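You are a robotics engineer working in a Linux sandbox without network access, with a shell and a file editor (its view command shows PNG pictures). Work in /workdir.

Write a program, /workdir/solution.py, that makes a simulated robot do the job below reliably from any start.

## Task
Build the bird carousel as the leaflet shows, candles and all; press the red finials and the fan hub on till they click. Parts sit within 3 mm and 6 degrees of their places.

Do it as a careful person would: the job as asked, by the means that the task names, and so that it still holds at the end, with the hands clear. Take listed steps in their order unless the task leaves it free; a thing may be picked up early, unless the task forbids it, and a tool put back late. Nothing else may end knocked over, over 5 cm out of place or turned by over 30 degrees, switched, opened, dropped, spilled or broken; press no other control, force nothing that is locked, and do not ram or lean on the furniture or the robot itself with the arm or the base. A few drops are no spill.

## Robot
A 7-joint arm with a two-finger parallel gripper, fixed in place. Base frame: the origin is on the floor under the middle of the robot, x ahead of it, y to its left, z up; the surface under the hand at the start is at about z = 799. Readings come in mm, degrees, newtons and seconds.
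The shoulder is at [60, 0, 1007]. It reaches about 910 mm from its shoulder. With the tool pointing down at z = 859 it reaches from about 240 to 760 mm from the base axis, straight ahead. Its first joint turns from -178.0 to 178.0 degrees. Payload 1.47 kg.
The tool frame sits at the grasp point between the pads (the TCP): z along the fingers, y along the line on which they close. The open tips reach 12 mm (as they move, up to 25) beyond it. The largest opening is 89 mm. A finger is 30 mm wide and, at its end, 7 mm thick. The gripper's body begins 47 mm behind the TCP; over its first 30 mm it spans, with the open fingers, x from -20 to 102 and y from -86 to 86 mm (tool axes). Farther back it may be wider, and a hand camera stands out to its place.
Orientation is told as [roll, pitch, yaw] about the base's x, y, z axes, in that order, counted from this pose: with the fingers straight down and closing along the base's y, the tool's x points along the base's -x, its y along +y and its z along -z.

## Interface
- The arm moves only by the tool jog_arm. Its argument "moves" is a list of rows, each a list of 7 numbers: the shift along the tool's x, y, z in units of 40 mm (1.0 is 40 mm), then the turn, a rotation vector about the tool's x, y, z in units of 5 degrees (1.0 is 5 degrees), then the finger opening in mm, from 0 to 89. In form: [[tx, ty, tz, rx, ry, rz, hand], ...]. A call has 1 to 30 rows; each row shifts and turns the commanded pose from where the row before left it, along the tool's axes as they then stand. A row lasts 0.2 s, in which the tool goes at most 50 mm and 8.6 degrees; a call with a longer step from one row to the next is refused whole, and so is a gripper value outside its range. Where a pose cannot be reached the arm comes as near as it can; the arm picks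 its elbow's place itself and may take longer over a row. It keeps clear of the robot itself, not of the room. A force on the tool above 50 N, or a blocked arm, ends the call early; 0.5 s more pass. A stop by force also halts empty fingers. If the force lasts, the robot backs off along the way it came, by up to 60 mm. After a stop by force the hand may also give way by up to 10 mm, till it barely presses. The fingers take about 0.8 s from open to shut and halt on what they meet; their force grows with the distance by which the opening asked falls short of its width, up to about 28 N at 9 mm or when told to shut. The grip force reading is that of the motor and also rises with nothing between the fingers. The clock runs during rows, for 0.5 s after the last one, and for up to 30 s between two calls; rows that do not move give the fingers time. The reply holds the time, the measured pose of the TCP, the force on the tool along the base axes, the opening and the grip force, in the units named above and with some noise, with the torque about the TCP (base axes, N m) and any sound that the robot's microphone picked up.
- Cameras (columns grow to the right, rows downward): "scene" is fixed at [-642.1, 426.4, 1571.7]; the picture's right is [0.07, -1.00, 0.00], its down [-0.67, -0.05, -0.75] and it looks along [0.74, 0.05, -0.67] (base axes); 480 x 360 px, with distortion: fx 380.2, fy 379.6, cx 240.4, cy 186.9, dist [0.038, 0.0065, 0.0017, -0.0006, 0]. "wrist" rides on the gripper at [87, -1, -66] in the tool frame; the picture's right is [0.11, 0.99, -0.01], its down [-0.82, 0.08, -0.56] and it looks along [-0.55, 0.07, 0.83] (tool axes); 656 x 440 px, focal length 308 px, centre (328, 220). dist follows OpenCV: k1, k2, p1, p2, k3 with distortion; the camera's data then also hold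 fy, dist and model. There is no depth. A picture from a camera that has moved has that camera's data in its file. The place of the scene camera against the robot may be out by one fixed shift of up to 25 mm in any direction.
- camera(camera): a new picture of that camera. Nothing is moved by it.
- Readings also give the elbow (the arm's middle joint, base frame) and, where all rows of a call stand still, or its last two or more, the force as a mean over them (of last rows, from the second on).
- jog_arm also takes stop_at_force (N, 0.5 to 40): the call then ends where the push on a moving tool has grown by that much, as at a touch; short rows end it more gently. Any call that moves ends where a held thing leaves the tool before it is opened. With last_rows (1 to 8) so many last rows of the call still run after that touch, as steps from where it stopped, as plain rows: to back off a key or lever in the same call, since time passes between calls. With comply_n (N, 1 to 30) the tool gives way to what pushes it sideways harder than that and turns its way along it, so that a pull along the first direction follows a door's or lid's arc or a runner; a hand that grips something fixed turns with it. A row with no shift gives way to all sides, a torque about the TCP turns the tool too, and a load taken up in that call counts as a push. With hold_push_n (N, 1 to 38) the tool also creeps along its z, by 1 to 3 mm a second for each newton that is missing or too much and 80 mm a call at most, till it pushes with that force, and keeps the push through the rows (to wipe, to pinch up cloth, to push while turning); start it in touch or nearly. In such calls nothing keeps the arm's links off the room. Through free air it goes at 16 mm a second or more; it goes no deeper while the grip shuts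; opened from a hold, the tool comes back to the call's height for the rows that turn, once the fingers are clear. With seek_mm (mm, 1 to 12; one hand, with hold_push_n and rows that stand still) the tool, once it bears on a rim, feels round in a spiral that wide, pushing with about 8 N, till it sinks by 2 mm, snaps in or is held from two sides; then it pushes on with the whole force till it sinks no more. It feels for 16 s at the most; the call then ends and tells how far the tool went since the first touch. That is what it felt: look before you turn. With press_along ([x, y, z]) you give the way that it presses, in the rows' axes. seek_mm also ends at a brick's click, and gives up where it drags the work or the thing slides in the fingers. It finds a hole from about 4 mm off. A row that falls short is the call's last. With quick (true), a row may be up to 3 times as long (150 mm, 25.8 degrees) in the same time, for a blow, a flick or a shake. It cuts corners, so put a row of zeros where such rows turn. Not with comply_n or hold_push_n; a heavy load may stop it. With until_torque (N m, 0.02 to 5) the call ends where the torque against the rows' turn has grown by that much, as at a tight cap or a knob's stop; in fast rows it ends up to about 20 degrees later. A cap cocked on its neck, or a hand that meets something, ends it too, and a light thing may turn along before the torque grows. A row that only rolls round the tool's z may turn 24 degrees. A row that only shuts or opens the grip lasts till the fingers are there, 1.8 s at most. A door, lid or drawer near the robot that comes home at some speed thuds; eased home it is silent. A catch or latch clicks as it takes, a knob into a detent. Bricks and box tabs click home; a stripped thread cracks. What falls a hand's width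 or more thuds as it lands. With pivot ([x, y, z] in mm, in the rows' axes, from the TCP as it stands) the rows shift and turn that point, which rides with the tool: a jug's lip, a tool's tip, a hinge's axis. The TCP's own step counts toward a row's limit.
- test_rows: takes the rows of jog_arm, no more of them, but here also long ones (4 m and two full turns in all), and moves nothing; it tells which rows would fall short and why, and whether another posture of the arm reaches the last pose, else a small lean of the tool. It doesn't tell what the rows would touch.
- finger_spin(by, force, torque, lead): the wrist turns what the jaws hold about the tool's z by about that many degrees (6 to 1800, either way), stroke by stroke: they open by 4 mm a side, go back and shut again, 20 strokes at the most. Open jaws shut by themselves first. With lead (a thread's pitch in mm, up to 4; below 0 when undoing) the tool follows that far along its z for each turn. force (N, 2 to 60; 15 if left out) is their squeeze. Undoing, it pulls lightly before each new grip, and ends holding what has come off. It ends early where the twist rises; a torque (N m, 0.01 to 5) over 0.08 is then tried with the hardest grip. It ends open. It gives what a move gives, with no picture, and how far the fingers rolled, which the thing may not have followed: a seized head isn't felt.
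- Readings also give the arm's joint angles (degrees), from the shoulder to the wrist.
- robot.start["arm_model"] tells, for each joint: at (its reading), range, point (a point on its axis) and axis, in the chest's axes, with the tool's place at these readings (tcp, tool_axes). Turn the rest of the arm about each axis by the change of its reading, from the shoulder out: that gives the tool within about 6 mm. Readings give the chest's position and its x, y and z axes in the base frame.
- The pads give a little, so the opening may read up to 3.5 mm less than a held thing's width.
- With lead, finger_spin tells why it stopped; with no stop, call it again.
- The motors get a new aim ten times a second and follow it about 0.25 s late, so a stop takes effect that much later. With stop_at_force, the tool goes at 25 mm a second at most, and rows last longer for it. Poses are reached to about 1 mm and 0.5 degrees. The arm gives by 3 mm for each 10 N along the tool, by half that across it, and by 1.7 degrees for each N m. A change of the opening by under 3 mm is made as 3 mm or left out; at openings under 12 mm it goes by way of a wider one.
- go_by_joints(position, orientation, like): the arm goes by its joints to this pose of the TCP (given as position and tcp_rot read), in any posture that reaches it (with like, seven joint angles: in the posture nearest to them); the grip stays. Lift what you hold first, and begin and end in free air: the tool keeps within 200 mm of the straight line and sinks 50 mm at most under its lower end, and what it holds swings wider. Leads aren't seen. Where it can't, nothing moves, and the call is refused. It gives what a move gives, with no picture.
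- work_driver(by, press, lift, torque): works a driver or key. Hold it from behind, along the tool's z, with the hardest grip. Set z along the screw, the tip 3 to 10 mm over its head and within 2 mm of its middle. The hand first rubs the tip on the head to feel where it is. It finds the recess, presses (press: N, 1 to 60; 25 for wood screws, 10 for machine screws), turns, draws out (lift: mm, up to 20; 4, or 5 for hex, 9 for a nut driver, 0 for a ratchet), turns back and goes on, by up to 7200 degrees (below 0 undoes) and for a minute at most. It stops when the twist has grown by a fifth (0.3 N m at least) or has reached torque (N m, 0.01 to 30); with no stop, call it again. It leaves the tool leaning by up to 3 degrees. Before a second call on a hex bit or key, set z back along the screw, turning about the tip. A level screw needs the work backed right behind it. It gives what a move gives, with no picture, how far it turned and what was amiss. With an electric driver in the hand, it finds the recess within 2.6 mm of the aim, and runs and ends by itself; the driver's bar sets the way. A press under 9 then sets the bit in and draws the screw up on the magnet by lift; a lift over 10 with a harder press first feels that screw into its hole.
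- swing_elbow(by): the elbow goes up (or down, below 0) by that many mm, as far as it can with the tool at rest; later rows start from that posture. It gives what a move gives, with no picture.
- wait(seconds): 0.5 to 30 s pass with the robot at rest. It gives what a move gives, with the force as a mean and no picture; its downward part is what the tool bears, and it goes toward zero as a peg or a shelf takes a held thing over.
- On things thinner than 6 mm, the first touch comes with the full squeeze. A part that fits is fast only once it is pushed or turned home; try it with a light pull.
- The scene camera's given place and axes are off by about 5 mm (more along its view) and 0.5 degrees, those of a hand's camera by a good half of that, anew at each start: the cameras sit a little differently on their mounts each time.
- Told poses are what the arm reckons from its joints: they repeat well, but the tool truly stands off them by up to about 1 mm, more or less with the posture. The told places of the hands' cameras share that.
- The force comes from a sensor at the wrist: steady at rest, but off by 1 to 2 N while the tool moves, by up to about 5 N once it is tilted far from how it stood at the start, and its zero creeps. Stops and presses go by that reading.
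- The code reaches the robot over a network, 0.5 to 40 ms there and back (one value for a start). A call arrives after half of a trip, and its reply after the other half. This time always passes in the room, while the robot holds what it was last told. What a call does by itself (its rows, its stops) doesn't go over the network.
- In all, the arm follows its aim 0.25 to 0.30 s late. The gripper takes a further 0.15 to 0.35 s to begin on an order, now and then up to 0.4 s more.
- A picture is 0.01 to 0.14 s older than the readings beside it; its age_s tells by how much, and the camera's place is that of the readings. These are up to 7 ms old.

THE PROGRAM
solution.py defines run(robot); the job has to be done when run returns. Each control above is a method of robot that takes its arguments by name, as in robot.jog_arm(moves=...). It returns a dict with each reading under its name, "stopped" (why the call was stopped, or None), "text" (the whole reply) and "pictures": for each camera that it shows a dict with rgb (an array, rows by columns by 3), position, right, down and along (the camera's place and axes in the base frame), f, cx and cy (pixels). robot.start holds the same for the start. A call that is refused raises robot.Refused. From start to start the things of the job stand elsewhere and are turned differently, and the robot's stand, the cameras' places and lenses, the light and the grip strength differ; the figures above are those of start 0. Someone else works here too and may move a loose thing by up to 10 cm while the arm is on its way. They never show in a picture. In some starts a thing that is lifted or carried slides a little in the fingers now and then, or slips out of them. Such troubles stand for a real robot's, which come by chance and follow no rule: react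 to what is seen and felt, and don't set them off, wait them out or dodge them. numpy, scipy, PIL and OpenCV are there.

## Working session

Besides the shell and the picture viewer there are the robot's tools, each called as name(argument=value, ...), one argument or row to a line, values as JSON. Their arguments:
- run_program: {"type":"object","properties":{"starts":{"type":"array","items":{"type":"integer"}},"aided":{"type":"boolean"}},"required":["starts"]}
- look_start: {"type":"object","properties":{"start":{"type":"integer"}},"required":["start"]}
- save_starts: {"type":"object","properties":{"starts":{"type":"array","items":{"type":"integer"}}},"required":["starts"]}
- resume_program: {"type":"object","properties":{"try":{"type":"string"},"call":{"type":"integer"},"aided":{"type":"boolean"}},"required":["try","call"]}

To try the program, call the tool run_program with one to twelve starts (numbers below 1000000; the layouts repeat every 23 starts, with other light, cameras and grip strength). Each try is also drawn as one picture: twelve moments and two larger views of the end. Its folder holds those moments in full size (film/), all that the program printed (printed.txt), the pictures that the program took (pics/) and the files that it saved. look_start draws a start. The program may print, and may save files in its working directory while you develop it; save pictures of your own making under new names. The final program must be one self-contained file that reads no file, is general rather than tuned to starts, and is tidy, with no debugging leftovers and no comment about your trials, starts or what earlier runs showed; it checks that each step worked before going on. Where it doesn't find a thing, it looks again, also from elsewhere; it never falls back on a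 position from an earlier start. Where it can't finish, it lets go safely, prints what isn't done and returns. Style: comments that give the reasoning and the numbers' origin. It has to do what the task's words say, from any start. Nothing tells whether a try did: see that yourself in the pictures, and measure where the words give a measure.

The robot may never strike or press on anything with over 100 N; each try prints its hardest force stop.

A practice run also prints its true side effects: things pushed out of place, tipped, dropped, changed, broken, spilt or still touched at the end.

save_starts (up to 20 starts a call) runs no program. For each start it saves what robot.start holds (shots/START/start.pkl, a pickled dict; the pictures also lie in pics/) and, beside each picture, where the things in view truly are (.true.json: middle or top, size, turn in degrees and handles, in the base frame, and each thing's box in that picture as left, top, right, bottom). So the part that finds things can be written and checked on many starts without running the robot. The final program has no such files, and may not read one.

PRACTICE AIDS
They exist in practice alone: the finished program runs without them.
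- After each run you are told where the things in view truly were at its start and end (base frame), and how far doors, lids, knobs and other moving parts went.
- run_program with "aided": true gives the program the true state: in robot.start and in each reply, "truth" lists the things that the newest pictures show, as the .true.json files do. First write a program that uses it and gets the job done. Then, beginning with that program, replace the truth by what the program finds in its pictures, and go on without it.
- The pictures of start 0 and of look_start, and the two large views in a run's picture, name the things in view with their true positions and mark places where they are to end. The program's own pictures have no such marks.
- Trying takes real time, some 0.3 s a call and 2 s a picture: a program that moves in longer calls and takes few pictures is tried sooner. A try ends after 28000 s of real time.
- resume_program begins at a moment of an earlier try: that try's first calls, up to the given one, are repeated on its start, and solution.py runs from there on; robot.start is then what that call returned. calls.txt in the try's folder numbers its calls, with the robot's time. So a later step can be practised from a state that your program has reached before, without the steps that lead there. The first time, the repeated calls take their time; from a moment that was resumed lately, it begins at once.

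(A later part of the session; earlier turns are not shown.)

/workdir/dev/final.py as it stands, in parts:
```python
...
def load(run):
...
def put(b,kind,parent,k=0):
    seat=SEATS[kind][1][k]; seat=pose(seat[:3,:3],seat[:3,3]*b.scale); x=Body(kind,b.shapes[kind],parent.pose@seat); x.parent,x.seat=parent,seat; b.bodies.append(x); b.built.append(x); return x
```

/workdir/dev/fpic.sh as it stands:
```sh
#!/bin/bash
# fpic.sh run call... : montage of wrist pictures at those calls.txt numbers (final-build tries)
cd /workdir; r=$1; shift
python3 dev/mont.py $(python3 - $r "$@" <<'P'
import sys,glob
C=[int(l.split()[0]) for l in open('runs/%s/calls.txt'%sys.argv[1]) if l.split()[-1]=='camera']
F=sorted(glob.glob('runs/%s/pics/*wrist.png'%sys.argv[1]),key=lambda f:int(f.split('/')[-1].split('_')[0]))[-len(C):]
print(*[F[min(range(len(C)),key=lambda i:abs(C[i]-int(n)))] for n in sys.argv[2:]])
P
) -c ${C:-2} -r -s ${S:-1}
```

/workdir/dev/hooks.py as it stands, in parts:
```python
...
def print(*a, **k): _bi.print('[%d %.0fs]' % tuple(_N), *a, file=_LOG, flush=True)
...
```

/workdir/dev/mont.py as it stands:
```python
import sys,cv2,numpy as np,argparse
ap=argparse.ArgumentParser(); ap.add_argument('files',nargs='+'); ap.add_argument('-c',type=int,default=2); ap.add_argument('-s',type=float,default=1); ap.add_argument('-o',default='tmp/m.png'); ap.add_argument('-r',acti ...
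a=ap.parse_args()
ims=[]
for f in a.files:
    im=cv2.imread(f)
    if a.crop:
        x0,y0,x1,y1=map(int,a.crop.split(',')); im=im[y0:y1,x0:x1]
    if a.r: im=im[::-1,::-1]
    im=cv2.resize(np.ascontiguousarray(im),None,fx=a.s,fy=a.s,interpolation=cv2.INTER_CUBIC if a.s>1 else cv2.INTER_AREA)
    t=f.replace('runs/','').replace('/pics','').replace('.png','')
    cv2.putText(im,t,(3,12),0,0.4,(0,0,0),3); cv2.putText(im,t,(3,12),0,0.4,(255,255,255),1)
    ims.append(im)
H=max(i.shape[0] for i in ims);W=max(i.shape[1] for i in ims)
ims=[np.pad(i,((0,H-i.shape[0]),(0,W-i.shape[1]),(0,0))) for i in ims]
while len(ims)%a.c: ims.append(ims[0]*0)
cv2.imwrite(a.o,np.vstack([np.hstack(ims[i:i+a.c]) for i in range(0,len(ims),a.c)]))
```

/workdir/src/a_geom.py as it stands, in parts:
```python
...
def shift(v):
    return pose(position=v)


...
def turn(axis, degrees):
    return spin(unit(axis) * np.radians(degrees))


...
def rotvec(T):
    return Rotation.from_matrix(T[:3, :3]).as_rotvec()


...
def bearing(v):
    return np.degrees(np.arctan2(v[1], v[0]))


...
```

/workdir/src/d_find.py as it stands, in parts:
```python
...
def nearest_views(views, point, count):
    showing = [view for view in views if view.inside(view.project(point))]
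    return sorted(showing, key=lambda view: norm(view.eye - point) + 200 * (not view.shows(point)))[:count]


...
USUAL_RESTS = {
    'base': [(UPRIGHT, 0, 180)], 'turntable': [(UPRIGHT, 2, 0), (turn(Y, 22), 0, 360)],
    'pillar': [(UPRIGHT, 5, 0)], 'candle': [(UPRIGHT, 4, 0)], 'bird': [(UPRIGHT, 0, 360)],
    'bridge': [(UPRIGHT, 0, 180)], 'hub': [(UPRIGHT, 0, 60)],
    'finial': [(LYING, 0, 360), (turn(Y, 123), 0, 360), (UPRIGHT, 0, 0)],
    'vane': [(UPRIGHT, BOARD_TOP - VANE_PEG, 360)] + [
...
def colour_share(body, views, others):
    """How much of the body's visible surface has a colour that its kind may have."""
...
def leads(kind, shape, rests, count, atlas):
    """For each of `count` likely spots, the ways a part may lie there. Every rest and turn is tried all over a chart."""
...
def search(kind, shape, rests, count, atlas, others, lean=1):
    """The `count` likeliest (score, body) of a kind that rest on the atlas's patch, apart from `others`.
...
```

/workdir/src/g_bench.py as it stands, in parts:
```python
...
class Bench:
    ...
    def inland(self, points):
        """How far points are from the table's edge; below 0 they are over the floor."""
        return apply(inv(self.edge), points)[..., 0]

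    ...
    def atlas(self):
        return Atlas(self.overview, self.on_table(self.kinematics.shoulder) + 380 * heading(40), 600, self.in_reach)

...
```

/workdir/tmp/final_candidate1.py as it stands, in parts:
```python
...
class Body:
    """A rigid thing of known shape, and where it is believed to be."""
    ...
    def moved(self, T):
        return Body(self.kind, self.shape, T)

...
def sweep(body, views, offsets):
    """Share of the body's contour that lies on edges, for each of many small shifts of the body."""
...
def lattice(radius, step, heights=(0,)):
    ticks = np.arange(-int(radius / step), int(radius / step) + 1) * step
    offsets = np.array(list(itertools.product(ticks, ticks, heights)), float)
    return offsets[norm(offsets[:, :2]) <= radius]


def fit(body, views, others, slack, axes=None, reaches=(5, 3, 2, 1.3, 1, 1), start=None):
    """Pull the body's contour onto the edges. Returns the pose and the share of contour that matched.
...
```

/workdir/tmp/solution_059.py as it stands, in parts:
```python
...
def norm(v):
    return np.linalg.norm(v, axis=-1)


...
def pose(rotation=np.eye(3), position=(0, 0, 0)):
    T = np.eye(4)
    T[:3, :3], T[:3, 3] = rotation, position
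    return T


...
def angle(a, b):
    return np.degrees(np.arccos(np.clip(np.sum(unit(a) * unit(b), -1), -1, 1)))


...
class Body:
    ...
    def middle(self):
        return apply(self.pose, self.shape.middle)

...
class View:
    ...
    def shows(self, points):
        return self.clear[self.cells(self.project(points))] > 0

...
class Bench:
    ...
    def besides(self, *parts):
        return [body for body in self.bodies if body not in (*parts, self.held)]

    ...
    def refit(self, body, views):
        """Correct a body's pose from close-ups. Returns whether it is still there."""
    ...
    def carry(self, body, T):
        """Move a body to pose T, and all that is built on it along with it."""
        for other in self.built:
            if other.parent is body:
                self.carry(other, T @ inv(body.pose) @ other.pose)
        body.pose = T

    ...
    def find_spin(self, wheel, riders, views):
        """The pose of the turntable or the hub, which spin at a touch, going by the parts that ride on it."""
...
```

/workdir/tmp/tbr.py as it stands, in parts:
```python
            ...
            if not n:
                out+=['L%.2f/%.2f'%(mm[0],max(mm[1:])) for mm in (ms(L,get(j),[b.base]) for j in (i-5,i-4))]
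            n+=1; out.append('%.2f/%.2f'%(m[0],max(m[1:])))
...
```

View /workdir/tmp/m.png

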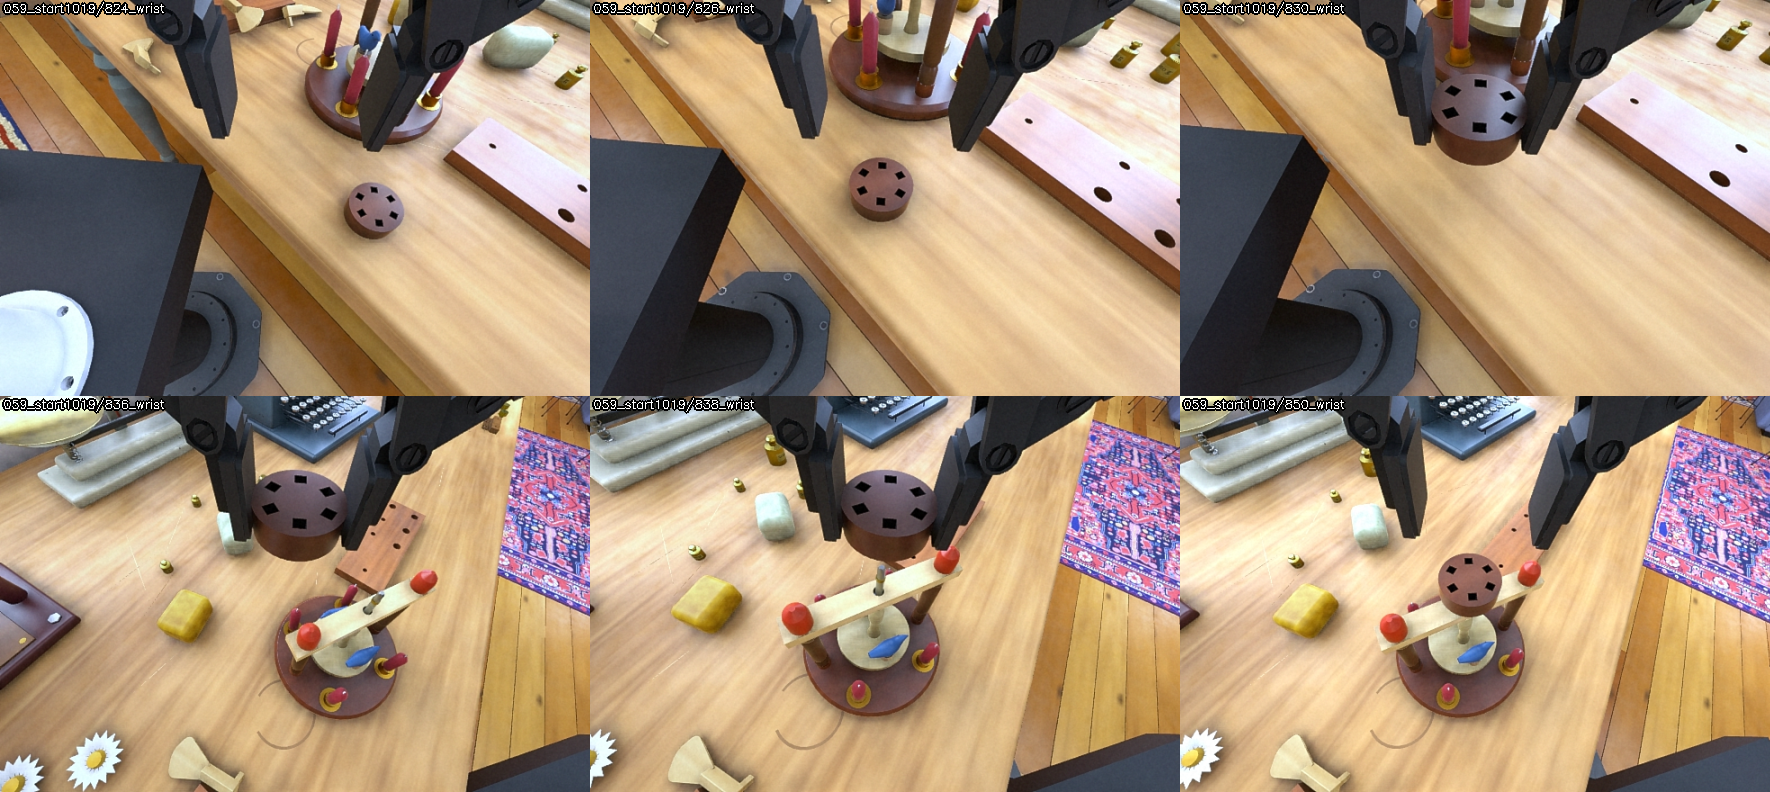

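```bash
cd /workdir && cat > tmp/t1019d.py <<'E'
exec(open('/workdir/dev/final.py').read())
b,cams,get=load('059_start1019'); b.held=None; idx={c:i for i,(c,t) in enumerate(cams)}
H=Body('hub',b.shapes['hub'],shift((340.25,131.31,807.97+45))@turn(Z,30.3)); hold=inv(get(idx[781]).tool)@H.pose
for c in (781,787,789):
    v=get(idx[c]); v.in_front=[]; x=H.moved(v.tool@hold)
    for yaw in (0.5,3,6):
        T,m=fit(x,[v],[],(0.4,0.7,0.3,0.3,0.7,yaw),v.tool@shift(15*Z)); print(c,yaw,(T-x.pose)[:3,3],np.degrees(rotvec(T@inv(x.pose))),'%.2f'%m,'%.1f'%(bearing(T[:3,0])%60))
E
python3 tmp/t1019d.py; sed -n '789,801p' runs/059_start1019/calls.txt | tr '\n' ';'; echo; grep -ah "seated hub" runs/0[45]*/log.txt | head -0; for f in runs/0[345]*/log.txt; do grep -a -m1 "seated hub" $f | sed 's/.* \([-0-9.]*\) *\]$/\1/' ; done | tr '\n' ' '
```

```text
781 0.5 [-0.59  0.48 -0.31] [-0.26  0.08  0.07] 0.85 30.4
781 3 [-0.59  0.48 -0.31] [-0.26  0.09  0.09] 0.85 30.4
781 6 [-0.59  0.48 -0.31] [-0.26  0.09  0.1 ] 0.85 30.4
787 0.5 [ 0.6   0.45 -0.31] [0.16 0.27 0.07] 0.85 45.4
787 3 [ 0.6   0.45 -0.31] [0.16 0.27 0.09] 0.85 45.5
787 6 [ 0.6   0.45 -0.31] [0.17 0.27 0.09] 0.85 45.5
789 0.5 [ 0.6   0.44 -0.31] [0.15 0.28 0.06] 0.85 45.4
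789 3 [ 0.59  0.45 -0.31] [0.16 0.28 0.09] 0.85 45.4
789 6 [ 0.59  0.45 -0.31] [0.16 0.28 0.09] 0.85 45.4
789 1341.3 s camera;790 1343.8 s jog_arm;791 1344.8 s jog_arm;792 1348.2 s jog_arm;793 1348.9 s jog_arm;794 1349.7 s jog_arm;795 1350.4 s jog_arm;796 1351.2 s jog_arm;797 1352.0 s jog_arm;798 1353.3 s jog_arm;799 1354.9 s jog_arm;800 1357.0 s jog_arm;801 1357.0 s camera;
-1.49 -1.15 -1.33 1.24 -1.56 -4.71 -0.01 0.89 0.04 -0.01   0.12 -0.33 0.18 -0.31 0.14 19.87 -3.82 0.21 -0.04 0.03 -1.12 -5.52  0.38  -0.04 0.17 -1.16 -1.09 0.21 0.96 -1.21 0.03 2.27 1.15  -0.04 -0.01 -1.57 -1.06 -0.11 0.25 
```

```bash
cd /workdir && cmp solution.py tmp/solution_059.py && echo same
```

```text
same
```

run_program(
  starts=[1024,1025,1026,1027,1028,1029],
)

```text
start 1024: the program ran to its end; ended at 1462 s after 919 calls; force stops 0; side effects: none; picture: runs/060_start1024/film.png
truly, at the start (base frame, mm): carousel turntable middle [356.0, 261.0, 876.0], turned -87.0 degrees; little blue bird middle [565.0, 133.0, 813.0], turned -22.0 degrees; little blue bird middle [519.0, 341.0, 813.0], turned -141.0 degrees; turned pillar middle [440.0, 229.0, 863.0], turned -57.0 degrees; turned pillar middle [479.0, 199.0, 863.0], turned 84.0 degrees; bridge bar middle [289.0, 107.0, 799.0], turned -46.0 degrees; fan vane middle [-68.0, 501.0, 815.0], turned 126.0 degrees; fan vane middle [-8.0, 544.0, 815.0], turned 126.0 degrees; fan vane middle [52.0, 587.0, 815.0], turned 126.0 degrees; fan vane middle [21.0, 366.0, 805.0], turned 51.0 degrees; fan vane middle [119.0, 570.0, 805.0], turned 129.0 degrees; fan vane middle [120.0, 493.0, 815.0], turned -54.0 degrees; little red candle middle [411.0, 189.0, 827.0], turned -151.0 degrees; little red candle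 middle [450.0, 160.0, 827.0], turned -24.0 degrees; little red candle middle [489.0, 130.0, 827.0], turned -90.0 degrees; little red candle middle [519.0, 169.0, 827.0], turned 110.0 degrees
truly, at the end (base frame, mm): carousel turntable middle [209.0, 349.0, 890.0], turned -173.0 degrees; little blue bird middle [205.0, 379.0, 857.0], turned -174.0 degrees; little blue bird middle [213.0, 319.0, 857.0], turned 7.0 degrees; turned pillar middle [144.0, 340.0, 878.0], turned -91.0 degrees; turned pillar middle [274.0, 358.0, 878.0], turned 0.0 degrees; bridge bar middle [209.0, 349.0, 928.0], turned 7.0 degrees; fan vane middle [231.0, 399.0, 974.0], turned 67.0 degrees; fan vane middle [188.0, 299.0, 974.0], turned -113.0 degrees; fan vane middle [242.0, 306.0, 974.0], turned -53.0 degrees; fan vane middle [263.0, 356.0, 974.0], turned 7.0 degrees; fan vane middle [177.0, 393.0, 974.0], turned 127.0 degrees; fan vane middle [155.0, 343.0, 974.0], turned -173.0 degrees; little red candle middle [160.0, 395.0, 841.0], turned 143.0 degrees; little red candle middle [246.0, 407.0, 841.0], turned -178.0 degrees; little red candle middle [259.0, 303.0, 842.0], turned -98.0 degrees; little red candle middle [173.0, 293.0, 841.0], turned -18.0 degrees
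The carousel is built.

start 1025: the program ran to its end; ended at 1207 s after 786 calls; force stops 0; side effects: none; picture: runs/060_start1025/film.png
truly, at the start (base frame, mm): carousel turntable middle [487.0, 207.0, 883.0], turned 29.0 degrees; little blue bird middle [600.0, 262.0, 821.0], turned 167.0 degrees; little blue bird middle [591.0, -98.0, 821.0], turned 58.0 degrees; turned pillar middle [548.0, 142.0, 871.0], turned 177.0 degrees; turned pillar middle [570.0, 99.0, 871.0], turned 48.0 degrees; bridge bar middle [515.0, -10.0, 807.0], turned 126.0 degrees; fan vane middle [55.0, 463.0, 823.0], turned 122.0 degrees; fan vane middle [117.0, 502.0, 823.0], turned 122.0 degrees; fan vane middle [178.0, 541.0, 823.0], turned 122.0 degrees; fan vane middle [117.0, 367.0, 823.0], turned -58.0 degrees; fan vane middle [178.0, 406.0, 823.0], turned -58.0 degrees; fan vane middle [256.0, 468.0, 823.0], turned 74.0 degrees; little red candle middle [505.0, 120.0, 835.0], turned 145.0 degrees; little red candle middle [527.0, 77.0, 835.0], turned -2.0 degrees; little red candle middle [549.0, 34.0, 835.0], turned 132.0 degrees; little red candle middle [592.0, 56.0, 835.0], turned -65.0 degrees
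truly, at the end (base frame, mm): carousel turntable middle [315.0, 284.0, 897.0], turned 142.0 degrees; little blue bird middle [297.0, 260.0, 865.0], turned -36.0 degrees; little blue bird middle [332.0, 307.0, 865.0], turned 141.0 degrees; turned pillar middle [366.0, 244.0, 885.0], turned -158.0 degrees; turned pillar middle [264.0, 323.0, 885.0], turned -90.0 degrees; bridge bar middle [315.0, 283.0, 934.0], turned -37.0 degrees; fan vane middle [309.0, 231.0, 979.0], turned -96.0 degrees; fan vane middle [358.0, 252.0, 979.0], turned -36.0 degrees; fan vane middle [272.0, 315.0, 979.0], turned 144.0 degrees; fan vane middle [321.0, 337.0, 979.0], turned 84.0 degrees; fan vane middle [266.0, 262.0, 979.0], turned -156.0 degrees; fan vane middle [364.0, 305.0, 979.0], turned 24.0 degrees; little red candle middle [380.0, 297.0, 849.0], turned -74.0 degrees; little red candle middle [250.0, 269.0, 849.0], turned -38.0 degrees; little red candle middle [318.0, 217.0, 850.0], turned 136.0 degrees; little red candle middle [312.0, 350.0, 849.0], turned 63.0 degrees
The carousel is built.

start 1026: the program ran to its end; ended at 1294 s after 832 calls; force stops 0; side effects: none; picture: runs/060_start1026/film.png
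truly, at the start (base frame, mm): carousel turntable middle [673.0, -17.0, 881.0], turned -92.0 degrees; little blue bird middle [516.0, 154.0, 824.0], turned -93.0 degrees; little blue bird middle [559.0, 387.0, 824.0], turned 157.0 degrees; turned pillar middle [593.0, 245.0, 874.0], turned -21.0 degrees; turned pillar middle [632.0, 214.0, 874.0], turned 4.0 degrees; bridge bar middle [456.0, 119.0, 809.0], turned -54.0 degrees; fan vane middle [110.0, 554.0, 825.0], turned 127.0 degrees; fan vane middle [256.0, 343.0, 810.0], turned -63.0 degrees; fan vane middle [227.0, 643.0, 825.0], turned 127.0 degrees; fan vane middle [180.0, 461.0, 825.0], turned -53.0 degrees; fan vane middle [239.0, 506.0, 825.0], turned -53.0 degrees; fan vane middle [319.0, 546.0, 820.0], turned 91.0 degrees; little red candle middle [563.0, 206.0, 838.0], turned 73.0 degrees; little red candle middle [601.0, 176.0, 838.0], turned 124.0 degrees; little red candle middle [640.0, 145.0, 838.0], turned 168.0 degrees; little red candle middle [670.0, 184.0, 838.0], turned -48.0 degrees
truly, at the end (base frame, mm): carousel turntable middle [421.0, 409.0, 900.0], turned -77.0 degrees; little blue bird middle [450.0, 416.0, 868.0], turned 102.0 degrees; little blue bird middle [392.0, 402.0, 868.0], turned -79.0 degrees; turned pillar middle [403.0, 471.0, 888.0], turned 39.0 degrees; turned pillar middle [441.0, 346.0, 888.0], turned 170.0 degrees; bridge bar middle [422.0, 409.0, 938.0], turned -73.0 degrees; fan vane middle [369.0, 425.0, 984.0], turned 163.0 degrees; fan vane middle [409.0, 462.0, 984.0], turned 103.0 degrees; fan vane middle [461.0, 446.0, 984.0], turned 43.0 degrees; fan vane middle [433.0, 356.0, 984.0], turned -77.0 degrees; fan vane middle [382.0, 372.0, 984.0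], turned -137.0 degrees; fan vane middle [473.0, 393.0, 984.0], turned -17.0 degrees; little red candle middle [360.0, 435.0, 852.0], turned 17.0 degrees; little red candle middle [385.0, 352.0, 852.0], turned 145.0 degrees; little red candle middle [484.0, 382.0, 852.0], turned -116.0 degrees; little red candle middle [459.0, 466.0, 852.0], turned 61.0 degrees
The carousel is built.

start 1027: the program ran to its end; ended at 1626 s after 1074 calls; force stops 0; side effects: none; picture: runs/060_start1027/film.png
truly, at the start (base frame, mm): carousel turntable middle [464.0, 354.0, 877.0], turned -43.0 degrees; little blue bird middle [425.0, 450.0, 820.0], turned 110.0 degrees; turned pillar middle [534.0, 309.0, 866.0], turned -32.0 degrees; turned pillar middle [564.0, 276.0, 866.0], turned -18.0 degrees; bridge bar middle [354.0, 213.0, 806.0], turned -42.0 degrees; fan vane middle [70.0, 554.0, 821.0], turned 134.0 degrees; fan vane middle [119.0, 601.0, 821.0], turned 135.0 degrees; fan vane middle [175.0, 667.0, 818.0], turned 175.0 degrees; fan vane middle [145.0, 468.0, 819.0], turned 3.0 degrees; fan vane middle [193.0, 525.0, 821.0], turned -46.0 degrees; fan vane middle [281.0, 602.0, 807.0], turned -115.0 degrees; little red candle middle [500.0, 279.0, 832.0], turned -163.0 degrees; little red candle middle [530.0, 246.0, 832.0], turned 61.0 degrees; little red candle middle [560.0, 212.0, 832.0], turned -144.0 degrees; little red candle middle [594.0, 242.0, 832.0], turned -112.0 degrees; red finial middle [561.0, 140.0, 810.0], turned -86.0 degrees
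truly, at the end (base frame, mm): carousel turntable middle [287.0, 396.0, 890.0], turned 111.0 degrees; little blue bird middle [313.0, 406.0, 860.0], turned 108.0 degrees; little blue bird middle [262.0, 386.0, 860.0], turned -69.0 degrees; turned pillar middle [309.0, 340.0, 879.0], turned 136.0 degrees; turned pillar middle [265.0, 452.0, 879.0], turned 148.0 degrees; bridge bar middle [287.0, 396.0, 925.0], turned -69.0 degrees; fan vane middle [238.0, 404.0, 967.0], turned 171.0 degrees; fan vane middle [319.0, 434.0, 967.0], turned 51.0 degrees; fan vane middle [255.0, 357.0, 967.0], turned -129.0 degrees; fan vane middle [269.0, 443.0, 967.0], turned 111.0 degrees; fan vane middle [305.0, 349.0, 967.0], turned -69.0 degrees; fan vane middle [337.0, 388.0, 967.0], turned -9.0 degrees; little red candle middle [317.0, 450.0, 846.0], turned 96.0 degrees; little red candle middle [228.0, 416.0, 846.0], turned -28.0 degrees; little red candle middle [346.0, 376.0, 846.0], turned -83.0 degrees; little red candle middle [257.0, 341.0, 846.0], turned -169.0 degrees
Looking again: a bridge did not stay in its place.
Looking again: a vane is not where it was.
Looking again: a vane is not where it was.
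The carousel is built.

start 1028: the program ran to its end; ended at 2197 s after 1414 calls; force stops 0; side effects: none; picture: runs/060_start1028/film.png
truly, at the start (base frame, mm): carousel turntable middle [469.0, 150.0, 894.0], turned 9.0 degrees; little blue bird middle [451.0, 14.0, 829.0], turned 104.0 degrees; little blue bird middle [694.0, 186.0, 829.0], turned -107.0 degrees; turned pillar middle [535.0, 85.0, 881.0], turned -88.0 degrees; turned pillar middle [559.0, 41.0, 881.0], turned -153.0 degrees; bridge bar middle [631.0, -127.0, 815.0], turned 53.0 degrees; fan vane middle [104.0, 320.0, 816.0], turned -63.0 degrees; fan vane middle [152.0, 451.0, 831.0], turned 134.0 degrees; fan vane middle [196.0, 536.0, 816.0], turned 33.0 degrees; fan vane middle [182.0, 313.0, 831.0], turned -46.0 degrees; fan vane middle [236.0, 366.0, 831.0], turned -46.0 degrees; fan vane middle [290.0, 418.0, 831.0], turned -46.0 degrees; little red candle middle [491.0, 60.0, 844.0], turned -142.0 degrees; little red candle middle [515.0, 16.0, 844.0], turned -40.0 degrees; little red candle middle [540.0, -28.0, 844.0], turned 153.0 degrees; little red candle middle [584.0, -3.0, 844.0], turned -2.0 degrees
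truly, at the end (base frame, mm): carousel turntable middle [352.0, 263.0, 908.0], turned 138.0 degrees; little blue bird middle [373.0, 287.0, 875.0], turned 137.0 degrees; little blue bird middle [333.0, 241.0, 875.0], turned -43.0 degrees; turned pillar middle [400.0, 216.0, 896.0], turned -136.0 degrees; turned pillar middle [305.0, 311.0, 896.0], turned -55.0 degrees; bridge bar middle [353.0, 264.0, 947.0], turned -45.0 degrees; fan vane middle [394.0, 226.0, 995.0], turned -42.0 degrees; fan vane middle [311.0, 301.0, 995.0], turned 138.0 degrees; fan vane middle [341.0, 209.0, 995.0], turned -102.0 degrees; fan vane middle [406.0, 281.0, 995.0], turned 18.0 degrees; fan vane middle [364.0, 318.0, 995.0], turned 78.0 degrees; fan vane middle [299.0, 247.0, 995.0], turned -162.0 degrees; little red candle middle [358.0, 332.0, 858.0], turned 127.0 degrees; little red candle middle [283.0, 257.0, 858.0], turned -74.0 degrees; little red candle middle [346.0, 194.0, 858.0], turned 166.0 degrees; little red candle middle [421.0, 269.0, 858.0], turned 51.0 degrees
The carousel is built.

start 1029: the program ran to its end; ended at 1199 s after 820 calls; force stops 0; side effects: none; picture: runs/060_start1029/film.png
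truly, at the start (base frame, mm): carousel turntable middle [607.0, 321.0, 872.0], turned -53.0 degrees; little blue bird middle [452.0, 80.0, 816.0], turned 141.0 degrees; little blue bird middle [333.0, 445.0, 816.0], turned -39.0 degrees; turned pillar middle [503.0, 267.0, 865.0], turned 129.0 degrees; turned pillar middle [547.0, 246.0, 865.0], turned 108.0 degrees; bridge bar middle [348.0, 143.0, 802.0], turned -50.0 degrees; fan vane middle [-42.0, 457.0, 803.0], turned 64.0 degrees; fan vane middle [47.0, 504.0, 818.0], turned 145.0 degrees; fan vane middle [89.0, 562.0, 818.0], turned 145.0 degrees; fan vane middle [108.0, 306.0, 803.0], turned -49.0 degrees; fan vane middle [140.0, 438.0, 818.0], turned -35.0 degrees; fan vane middle [259.0, 513.0, 803.0], turned -44.0 degrees; little red candle middle [483.0, 224.0, 829.0], turned 65.0 degrees; little red candle middle [526.0, 203.0, 829.0], turned 37.0 degrees; little red candle middle [569.0, 183.0, 829.0], turned -32.0 degrees; little red candle middle [590.0, 226.0, 829.0], turned 46.0 degrees
truly, at the end (base frame, mm): carousel turntable middle [259.0, 321.0, 891.0], turned 143.0 degrees; little blue bird middle [276.0, 344.0, 859.0], turned 142.0 degrees; little blue bird middle [242.0, 298.0, 859.0], turned -37.0 degrees; turned pillar middle [206.0, 357.0, 879.0], turned 1.0 degrees; turned pillar middle [312.0, 285.0, 879.0], turned -26.0 degrees; bridge bar middle [259.0, 321.0, 928.0], turned -34.0 degrees; fan vane middle [253.0, 268.0, 972.0], turned -96.0 degrees; fan vane middle [308.0, 342.0, 972.0], turned 24.0 degrees; fan vane middle [265.0, 374.0, 972.0], turned 84.0 degrees; fan vane middle [216.0, 352.0, 972.0], turned 144.0 degrees; fan vane middle [211.0, 300.0, 972.0], turned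 -156.0 degrees; fan vane middle [302.0, 290.0, 972.0], turned -36.0 degrees; little red candle middle [196.0, 303.0, 843.0], turned 0.0 degrees; little red candle middle [322.0, 339.0, 843.0], turned 166.0 degrees; little red candle middle [266.0, 255.0, 843.0], turned -5.0 degrees; little red candle middle [252.0, 386.0, 843.0], turned 144.0 degrees
Looking again: the hand met something on its way to a hub.
Looking again: a hub is not where it was.
The carousel is built.
```

```bash
cd /workdir; cat > tmp/tend.py <<'E'
exec(open('/workdir/dev/final.py').read())
for run in sys.argv[1:]:
    b,cams,get=load(run); b.held=None
    tt=put(b,'turntable',b.base); [put(b,'candle',b.base,k) for k in range(4)]; [put(b,'pillar',b.base,k) for k in range(2)]; B=put(b,'bridge',b.base)
    F=[put(b,'finial',B,k) for k in (0,1)]; H=put(b,'hub',tt); Vs=[put(b,'vane',H,k) for k in range(6)]
    V=[get(i) for i in range(len(cams)-4,len(cams))]
    b.refit(b.base,V); b.carry(H,b.find_spin(H,Vs,V)); b.refit(B,V); out=[]
    for x in F+[H]:
        T,m=fit(x,V,b.besides(x),(3,3,4,3,3,0),x.pose,(8,5,3,2,1.3,1,1)); off=inv(x.parent.pose@x.seat)@T
        out.append('%s %.1fmm %.1fdeg m%.2f'%(x.kind,norm(off[:3,3]),angle(off[:3,2],Z),m))
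    print(run,*out,'vane z expected %.1f'%Vs[0].middle[2],sep=' | ',flush=True)
E
(python3 tmp/tend.py 059_start10{18,19,20,21,22,23} > tmp/e1.txt & python3 tmp/tend.py 060_start10{24,25,26,27,28,29} > tmp/e2.txt & wait); cat tmp/e1.txt tmp/e2.txt
python3 dev/mont.py $(for s in 1024 1025 1026 1027 1028 1029; do ls runs/060_start$s/pics/*wrist.png | sort -t/ -k4 -n | tail -2 | head -1; done) -c 3 -r -s 0.9
cat > tmp/t1027.py <<'E'
exec(open('/workdir/dev/final.py').read())
b,cams,get=load('060_start1027')
tt=put(b,'turntable',b.base); [put(b,'pillar',b.base,k) for k in (0,1)]; oth=list(b.bodies); B=put(b,'bridge',b.base)
for i in range(65,125):
    v=get(i)
    if v.shows(B.points).mean()>0.05:
        r=[fit(B.moved(B.pose@shift(k*64*b.scale*X)),[v],oth,(1,1,.4,.2,.2,1),None,(5,4,3,2,1.3,1,1)) for k in (0,-1,1)]
        print(cams[i][0],'%.2f/%.2f'%(r[0][1],max(r[1][1],r[2][1])),end='; ')
E
python3 tmp/t1027.py
```

```text
059_start1018 | finial 0.6mm 0.9deg m0.77 | finial 0.5mm 0.1deg m0.68 | hub 1.1mm 0.6deg m0.70 | vane z expected 976.4
059_start1019 | finial 0.8mm 0.7deg m0.78 | finial 0.7mm 0.5deg m0.74 | hub 1.2mm 0.5deg m0.75 | vane z expected 972.4
059_start1020 | finial 0.8mm 0.6deg m0.76 | finial 0.8mm 0.7deg m0.75 | hub 1.0mm 0.2deg m0.74 | vane z expected 984.0
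059_start1021 | finial 0.7mm 1.1deg m0.75 | finial 0.7mm 0.5deg m0.80 | hub 0.9mm 0.7deg m0.74 | vane z expected 981.9
059_start1022 | finial 0.7mm 0.3deg m0.77 | finial 0.6mm 0.4deg m0.71 | hub 0.6mm 1.1deg m0.75 | vane z expected 975.4
059_start1023 | finial 1.0mm 0.4deg m0.75 | finial 1.0mm 0.7deg m0.80 | hub 0.8mm 0.1deg m0.84 | vane z expected 959.2
060_start1024 | finial 0.3mm 0.3deg m0.70 | finial 1.5mm 0.3deg m0.71 | hub 0.8mm 0.6deg m0.83 | vane z expected 974.4
060_start1025 | finial 0.5mm 0.5deg m0.66 | finial 0.5mm 0.3deg m0.79 | hub 0.6mm 0.4deg m0.78 | vane z expected 980.3
060_start1026 | finial 0.9mm 0.1deg m0.72 | finial 0.6mm 1.0deg m0.81 | hub 1.1mm 0.9deg m0.78 | vane z expected 984.1
060_start1027 | finial 0.8mm 0.7deg m0.71 | finial 0.5mm 1.0deg m0.62 | hub 0.9mm 0.3deg m0.74 | vane z expected 968.5
060_start1028 | finial 1.0mm 0.9deg m0.74 | finial 0.5mm 0.3deg m0.75 | hub 1.1mm 0.4deg m0.80 | vane z expected 995.3
060_start1029 | finial 0.9mm 0.4deg m0.74 | finial 1.1mm 0.7deg m0.74 | hub 0.8mm 0.6deg m0.70 | vane z expected 973.6
272 0.11/0.10; 288 0.11/0.20; 290 0.13/0.12; 299 0.06/0.07; 315 0.16/0.16; 317 0.06/0.14; 325 0.14/0.09; 341 0.13/0.33; 343 0.20/0.20; 352 0.10/0.13; 358 0.09/0.12; 362 0.08/0.13; 366 0.12/0.12; 370 0.19/0.14; 385 0.13/0.10; 387 0.13/0.10; 394 0.18/0.12; 399 0.18/0.15; 410 0.12/0.12; 412 0.10/0.11; 421 0.13/0.13; 438 0.10/0.17; 440 0.05/0.24; 451 0.10/0.15; 457 0.12/0.15; 461 0.16/0.16; 465 0.15/0.14; 473 0.23/0.15; 475 0.28/0.23; 477 0.17/0.17; 479 0.13/0.12; 481 0.06/0.11; 483 0.21/0.19; 485 0.09/0.11; 512 0.14/0.12; 
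```

View /workdir/tmp/m.png

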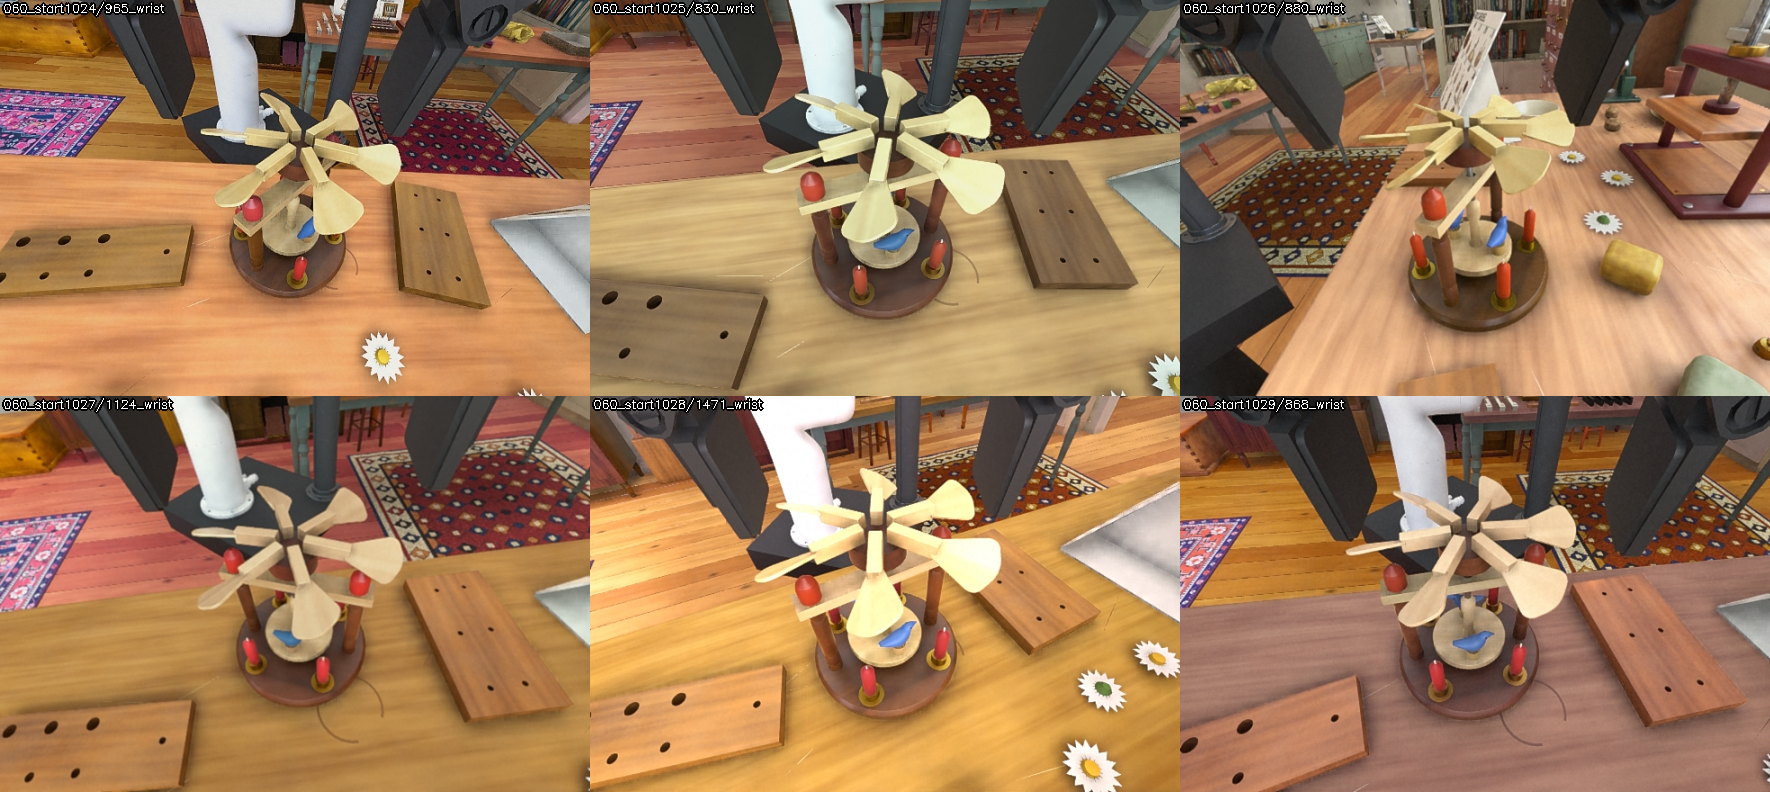

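```bash
cd /workdir && C=3 S=0.8 dev/fpic.sh 060_start1027 433 440 451 457 461 465 512 525 540; sed -n '440,451p' runs/060_start1027/calls.txt | tr '\n' ';'
```

```text
440 712.6 s camera;441 715.1 s jog_arm;442 716.0 s jog_arm;443 717.0 s jog_arm;444 721.1 s jog_arm;445 722.2 s jog_arm;446 723.1 s jog_arm;447 727.7 s jog_arm;448 728.4 s jog_arm;449 729.9 s jog_arm;450 732.1 s jog_arm;451 732.1 s camera;
```

View /workdir/tmp/m.png

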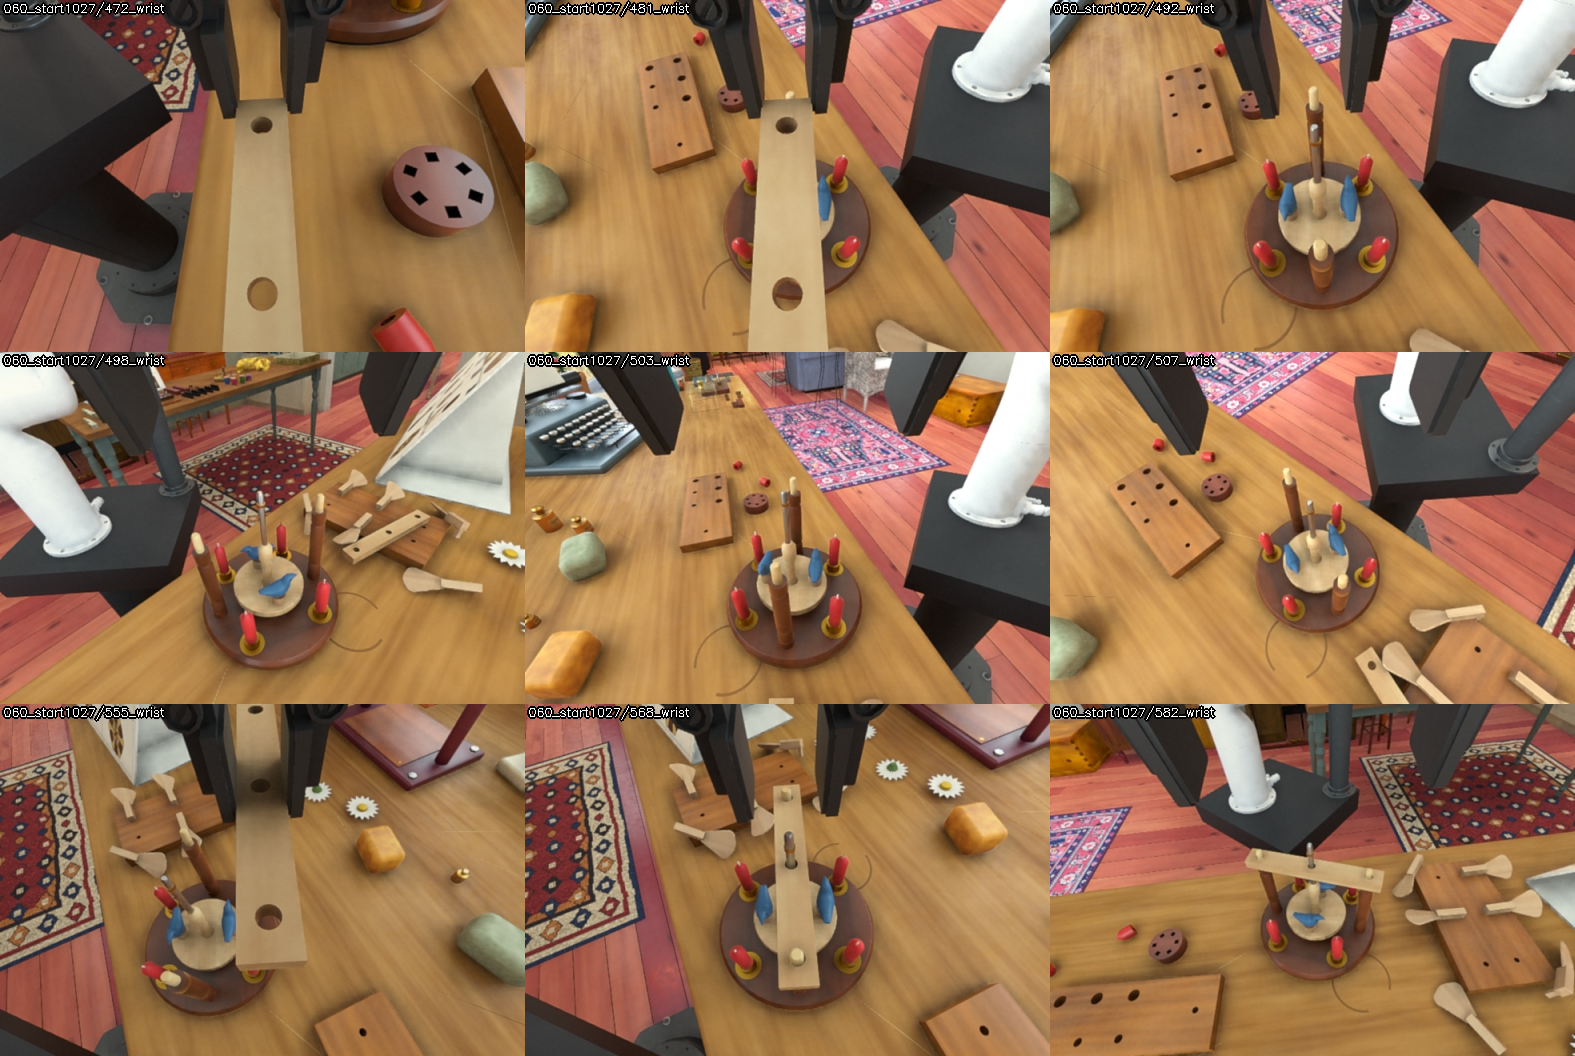

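```bash
cd /workdir && C=3 S=0.8 dev/fpic.sh 060_start1027 425 427 431; sed -n '421,433p' runs/060_start1027/calls.txt | tr '\n' ';'; echo; grep -ah -m2 "held" runs/054_start232/log.txt | cut -c1-200; python3 - <<'E'
import glob,re,collections,numpy as np
S=collections.defaultdict(list)
for f in sorted(glob.glob('/workdir/runs/0[345]*/log.txt')):
    first=False
    for l in open(f,errors='ignore'):
        if ' took ' in l: first=True
        m=re.search(r'held (\w+) m ([\d.]+)',l)
        if m and first: S[m.group(1)].append((float(m.group(2)),f.split('/')[-2])); first=False
for k,v in S.items():
    a=np.array([x[0] for x in v]); print(k,len(a),np.percentile(a,[0,2,10,50]).round(2),sorted(v)[:4])
E
```

```text
421 684.0 s camera;422 686.3 s jog_arm;423 688.7 s go_by_joints;424 689.5 s jog_arm;425 692.4 s jog_arm;426 692.4 s camera;427 694.2 s jog_arm;428 694.2 s camera;429 697.5 s jog_arm;430 699.3 s jog_arm;431 701.2 s jog_arm;432 701.2 s camera;433 704.1 s jog_arm;
[74 107s] held turntable m 0.73 gap 5.6 foot [ 0.56 -0.92 -0.01] r [0.39 0.32 0.01] 
[81 114s] held turntable m 0.73 gap 5.6 foot [-0.03  0.12 -0.04] r [-0.03 -0.09 -0.07] 
vane 307 [0.36 0.43 0.51 0.65] [(0.36, '039_start7'), (0.37, '046_start56'), (0.38, '044_start11'), (0.4, '038_start20')]
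turntable 58 [0.56 0.67 0.71 0.78] [(0.56, '039_start6'), (0.67, '045_start29'), (0.69, '036_start17'), (0.69, '046_start60')]
bird 240 [0.52 0.58 0.63 0.72] [(0.52, '044_start4'), (0.53, '036_start14'), (0.55, '046_start50'), (0.56, '045_start27')]
candle 199 [0.52 0.57 0.65 0.72] [(0.52, '044_start11'), (0.55, '044_start9'), (0.55, '045_start26'), (0.57, '044_start4')]
pillar 109 [0.46 0.58 0.65 0.71] [(0.46, '045_start24'), (0.51, '045_start27'), (0.58, '054_start232'), (0.6, '031_start3')]
bridge 49 [0.7  0.79 0.82 0.87] [(0.7, '048_start85'), (0.79, '046_start50'), (0.81, '036_start16'), (0.81, '054_start232')]
finial 100 [0.32 0.37 0.69 0.75] [(0.32, '045_start29'), (0.36, '044_start9'), (0.37, '044_start9'), (0.66, '036_start17')]
hub 50 [0.42 0.78 0.86 0.92] [(0.42, '039_start7'), (0.79, '039_start12'), (0.83, '044_start9'), (0.85, '039_start7')]
```

View /workdir/tmp/m.png

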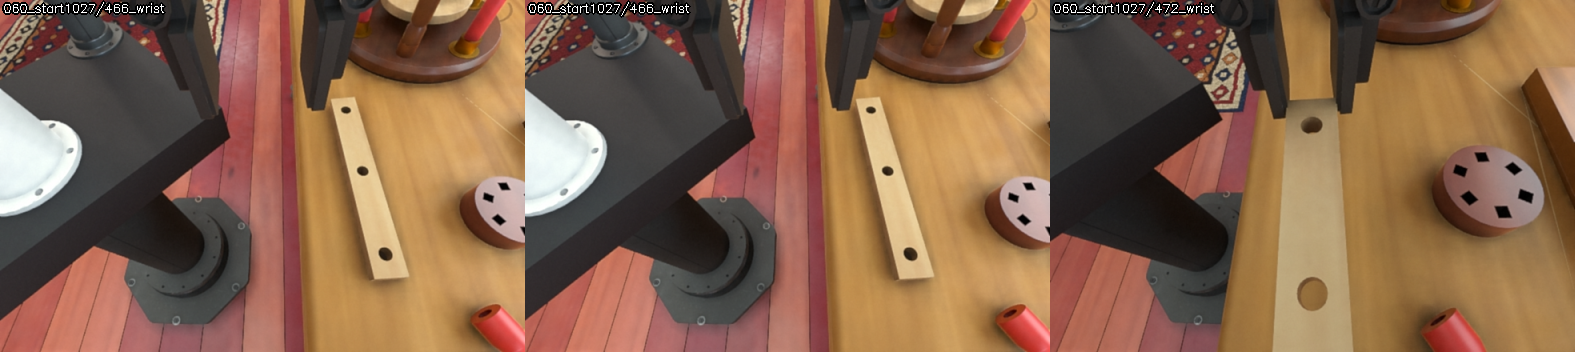

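```bash
cd /workdir && cat > tmp/t1027b.py <<'E'
exec(open('/workdir/dev/final.py').read())
b,cams,get=load('060_start1027'); idx={c:i for i,(c,t) in enumerate(cams)}; b.held=None
f=search('bridge',b.shapes['bridge'],USUAL_RESTS['bridge'],1,b.atlas(),b.bodies); print([(round(s,2),x.middle) for s,x in f], b.scale)
true=Body('bridge',b.shapes['bridge'],shift((354,213,b.table))@turn(Z,-42)); print('inland',b.inland(true.middle))
V=nearest_views(b.overview,true.middle,4); T,m=fit(true,V,b.bodies,(5,5,1,1,1,15),reaches=(4,3,2,1.5,1)); print('true in overview',m,colour_share(true.moved(T),V,b.bodies))
off=lattice(5,1.6)
for n,bodies in enumerate(leads('bridge',b.shapes['bridge'],USUAL_RESTS['bridge'],120,b.atlas())):
    if norm(bodies[0].middle[:2]-(354,213))<100:
        V=nearest_views(b.overview,bodies[0].middle,4); print(n,bodies[0].middle[:2].round(),[(round(bearing(x.pose[:3,0])),float(round(sweep(x,V,off).max(),2))) for x in bodies[:3]])
for c in (410,412,421,426,428):
    v=get(idx[c]); r=[(fit(true.moved(true.pose@shift(d*X)),[v],b.bodies,(4,4,.3,.2,.2,8),None,(8,4,3,2,1.3,1,1)),d) for d in range(-90,91,10)]
    (T,m),d=max(r,key=lambda e:e[0][1]); print(c,v.tool[:3,3],'best',T[:3,3],'%.2f'%m,' '.join('%.2f'%e[0][1] for e in r))
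print(get(idx[432]).tool[:3,3])
E
python3 tmp/t1027b.py
```

```text
[(np.float64(0.87), array([354.24, 213.37, 807.53]))] 0.9421214960868471
inland 44.32573383125583
true in overview 0.9018529192530991 0.9251336898395722
0 [355. 214.] [(138, 0.93), (143, 0.74), (132, 0.64)]
2 [339. 228.] [(138, 0.65), (143, 0.58), (132, 0.5)]
4 [355. 174.] [(132, 0.43), (138, 0.4), (127, 0.37)]
5 [371. 200.] [(138, 0.62), (143, 0.56), (132, 0.47)]
10 [299. 230.] [(132, 0.49), (138, 0.48), (164, 0.36)]
12 [361. 154.] [(127, 0.31), (122, 0.33), (106, 0.33)]
13 [375. 136.] [(127, 0.3), (122, 0.31), (143, 0.25)]
14 [329. 202.] [(132, 0.44), (138, 0.45), (143, 0.45)]
18 [389. 120.] [(127, 0.28), (143, 0.27), (138, 0.28)]
22 [309. 254.] [(138, 0.59), (132, 0.49), (143, 0.56)]
24 [283. 244.] [(138, 0.47), (132, 0.48), (143, 0.4)]
25 [401. 176.] [(143, 0.47), (138, 0.51), (148, 0.35)]
30 [269. 260.] [(132, 0.47), (138, 0.47), (143, 0.38)]
38 [349. 194.] [(143, 0.37), (154, 0.41), (116, 0.34)]
40 [319. 222.] [(159, 0.33), (164, 0.3), (154, 0.34)]
50 [409. 198.] [(164, 0.31), (159, 0.29), (143, 0.28)]
59 [381. 182.] [(132, 0.43), (138, 0.51), (127, 0.32)]
61 [385. 154.] [(111, 0.26), (116, 0.29), (106, 0.19)]
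69 [295. 270.] [(132, 0.42), (138, 0.41), (127, 0.34)]
77 [331. 248.] [(127, 0.33), (132, 0.36), (106, 0.28)]
86 [331. 182.] [(127, 0.38), (143, 0.31), (122, 0.38)]
92 [373. 224.] [(143, 0.32), (138, 0.35), (159, 0.26)]
96 [261. 240.] [(132, 0.44), (138, 0.4), (143, 0.32)]
99 [301. 292.] [(132, 0.29), (127, 0.23), (138, 0.31)]
410 [ 335.52  448.39 1033.46] best [354.49 214.2  801.68] 0.25 0.09 0.11 0.11 0.10 0.06 0.12 0.16 0.16 0.18 0.25 0.17 0.18 0.15 0.16 0.19 0.22 0.20 0.21 0.20
412 [257.55 459.71 962.23] best [354.38 212.38 801.72] 0.22 0.15 0.14 0.16 0.18 0.15 0.14 0.15 0.15 0.17 0.22 0.15 0.21 0.15 0.12 0.12 0.07 0.01 0.02 0.02
421 [253.54 462.08 979.81] best [354.13 213.66 801.71] 0.25 0.12 0.16 0.20 0.25 0.20 0.22 0.20 0.20 0.18 0.25 0.22 0.22 0.23 0.21 0.25 0.18 0.12 0.07 0.02
426 [320.64 163.86 916.9 ] best [354.77 213.68 801.69] 0.69 0.23 0.25 0.28 0.41 0.33 0.34 0.37 0.41 0.43 0.69 0.42 0.41 0.35 0.34 0.36 0.49 0.34 0.32 0.25
428 [367.04 216.29 891.01] best [354.48 213.3  801.72] 0.92 0.28 0.33 0.36 0.51 0.42 0.47 0.51 0.57 0.62 0.92 0.61 0.59 0.53 0.53 0.57 0.72 0.52 0.50 0.43
[366.58 214.93 871.63]
```

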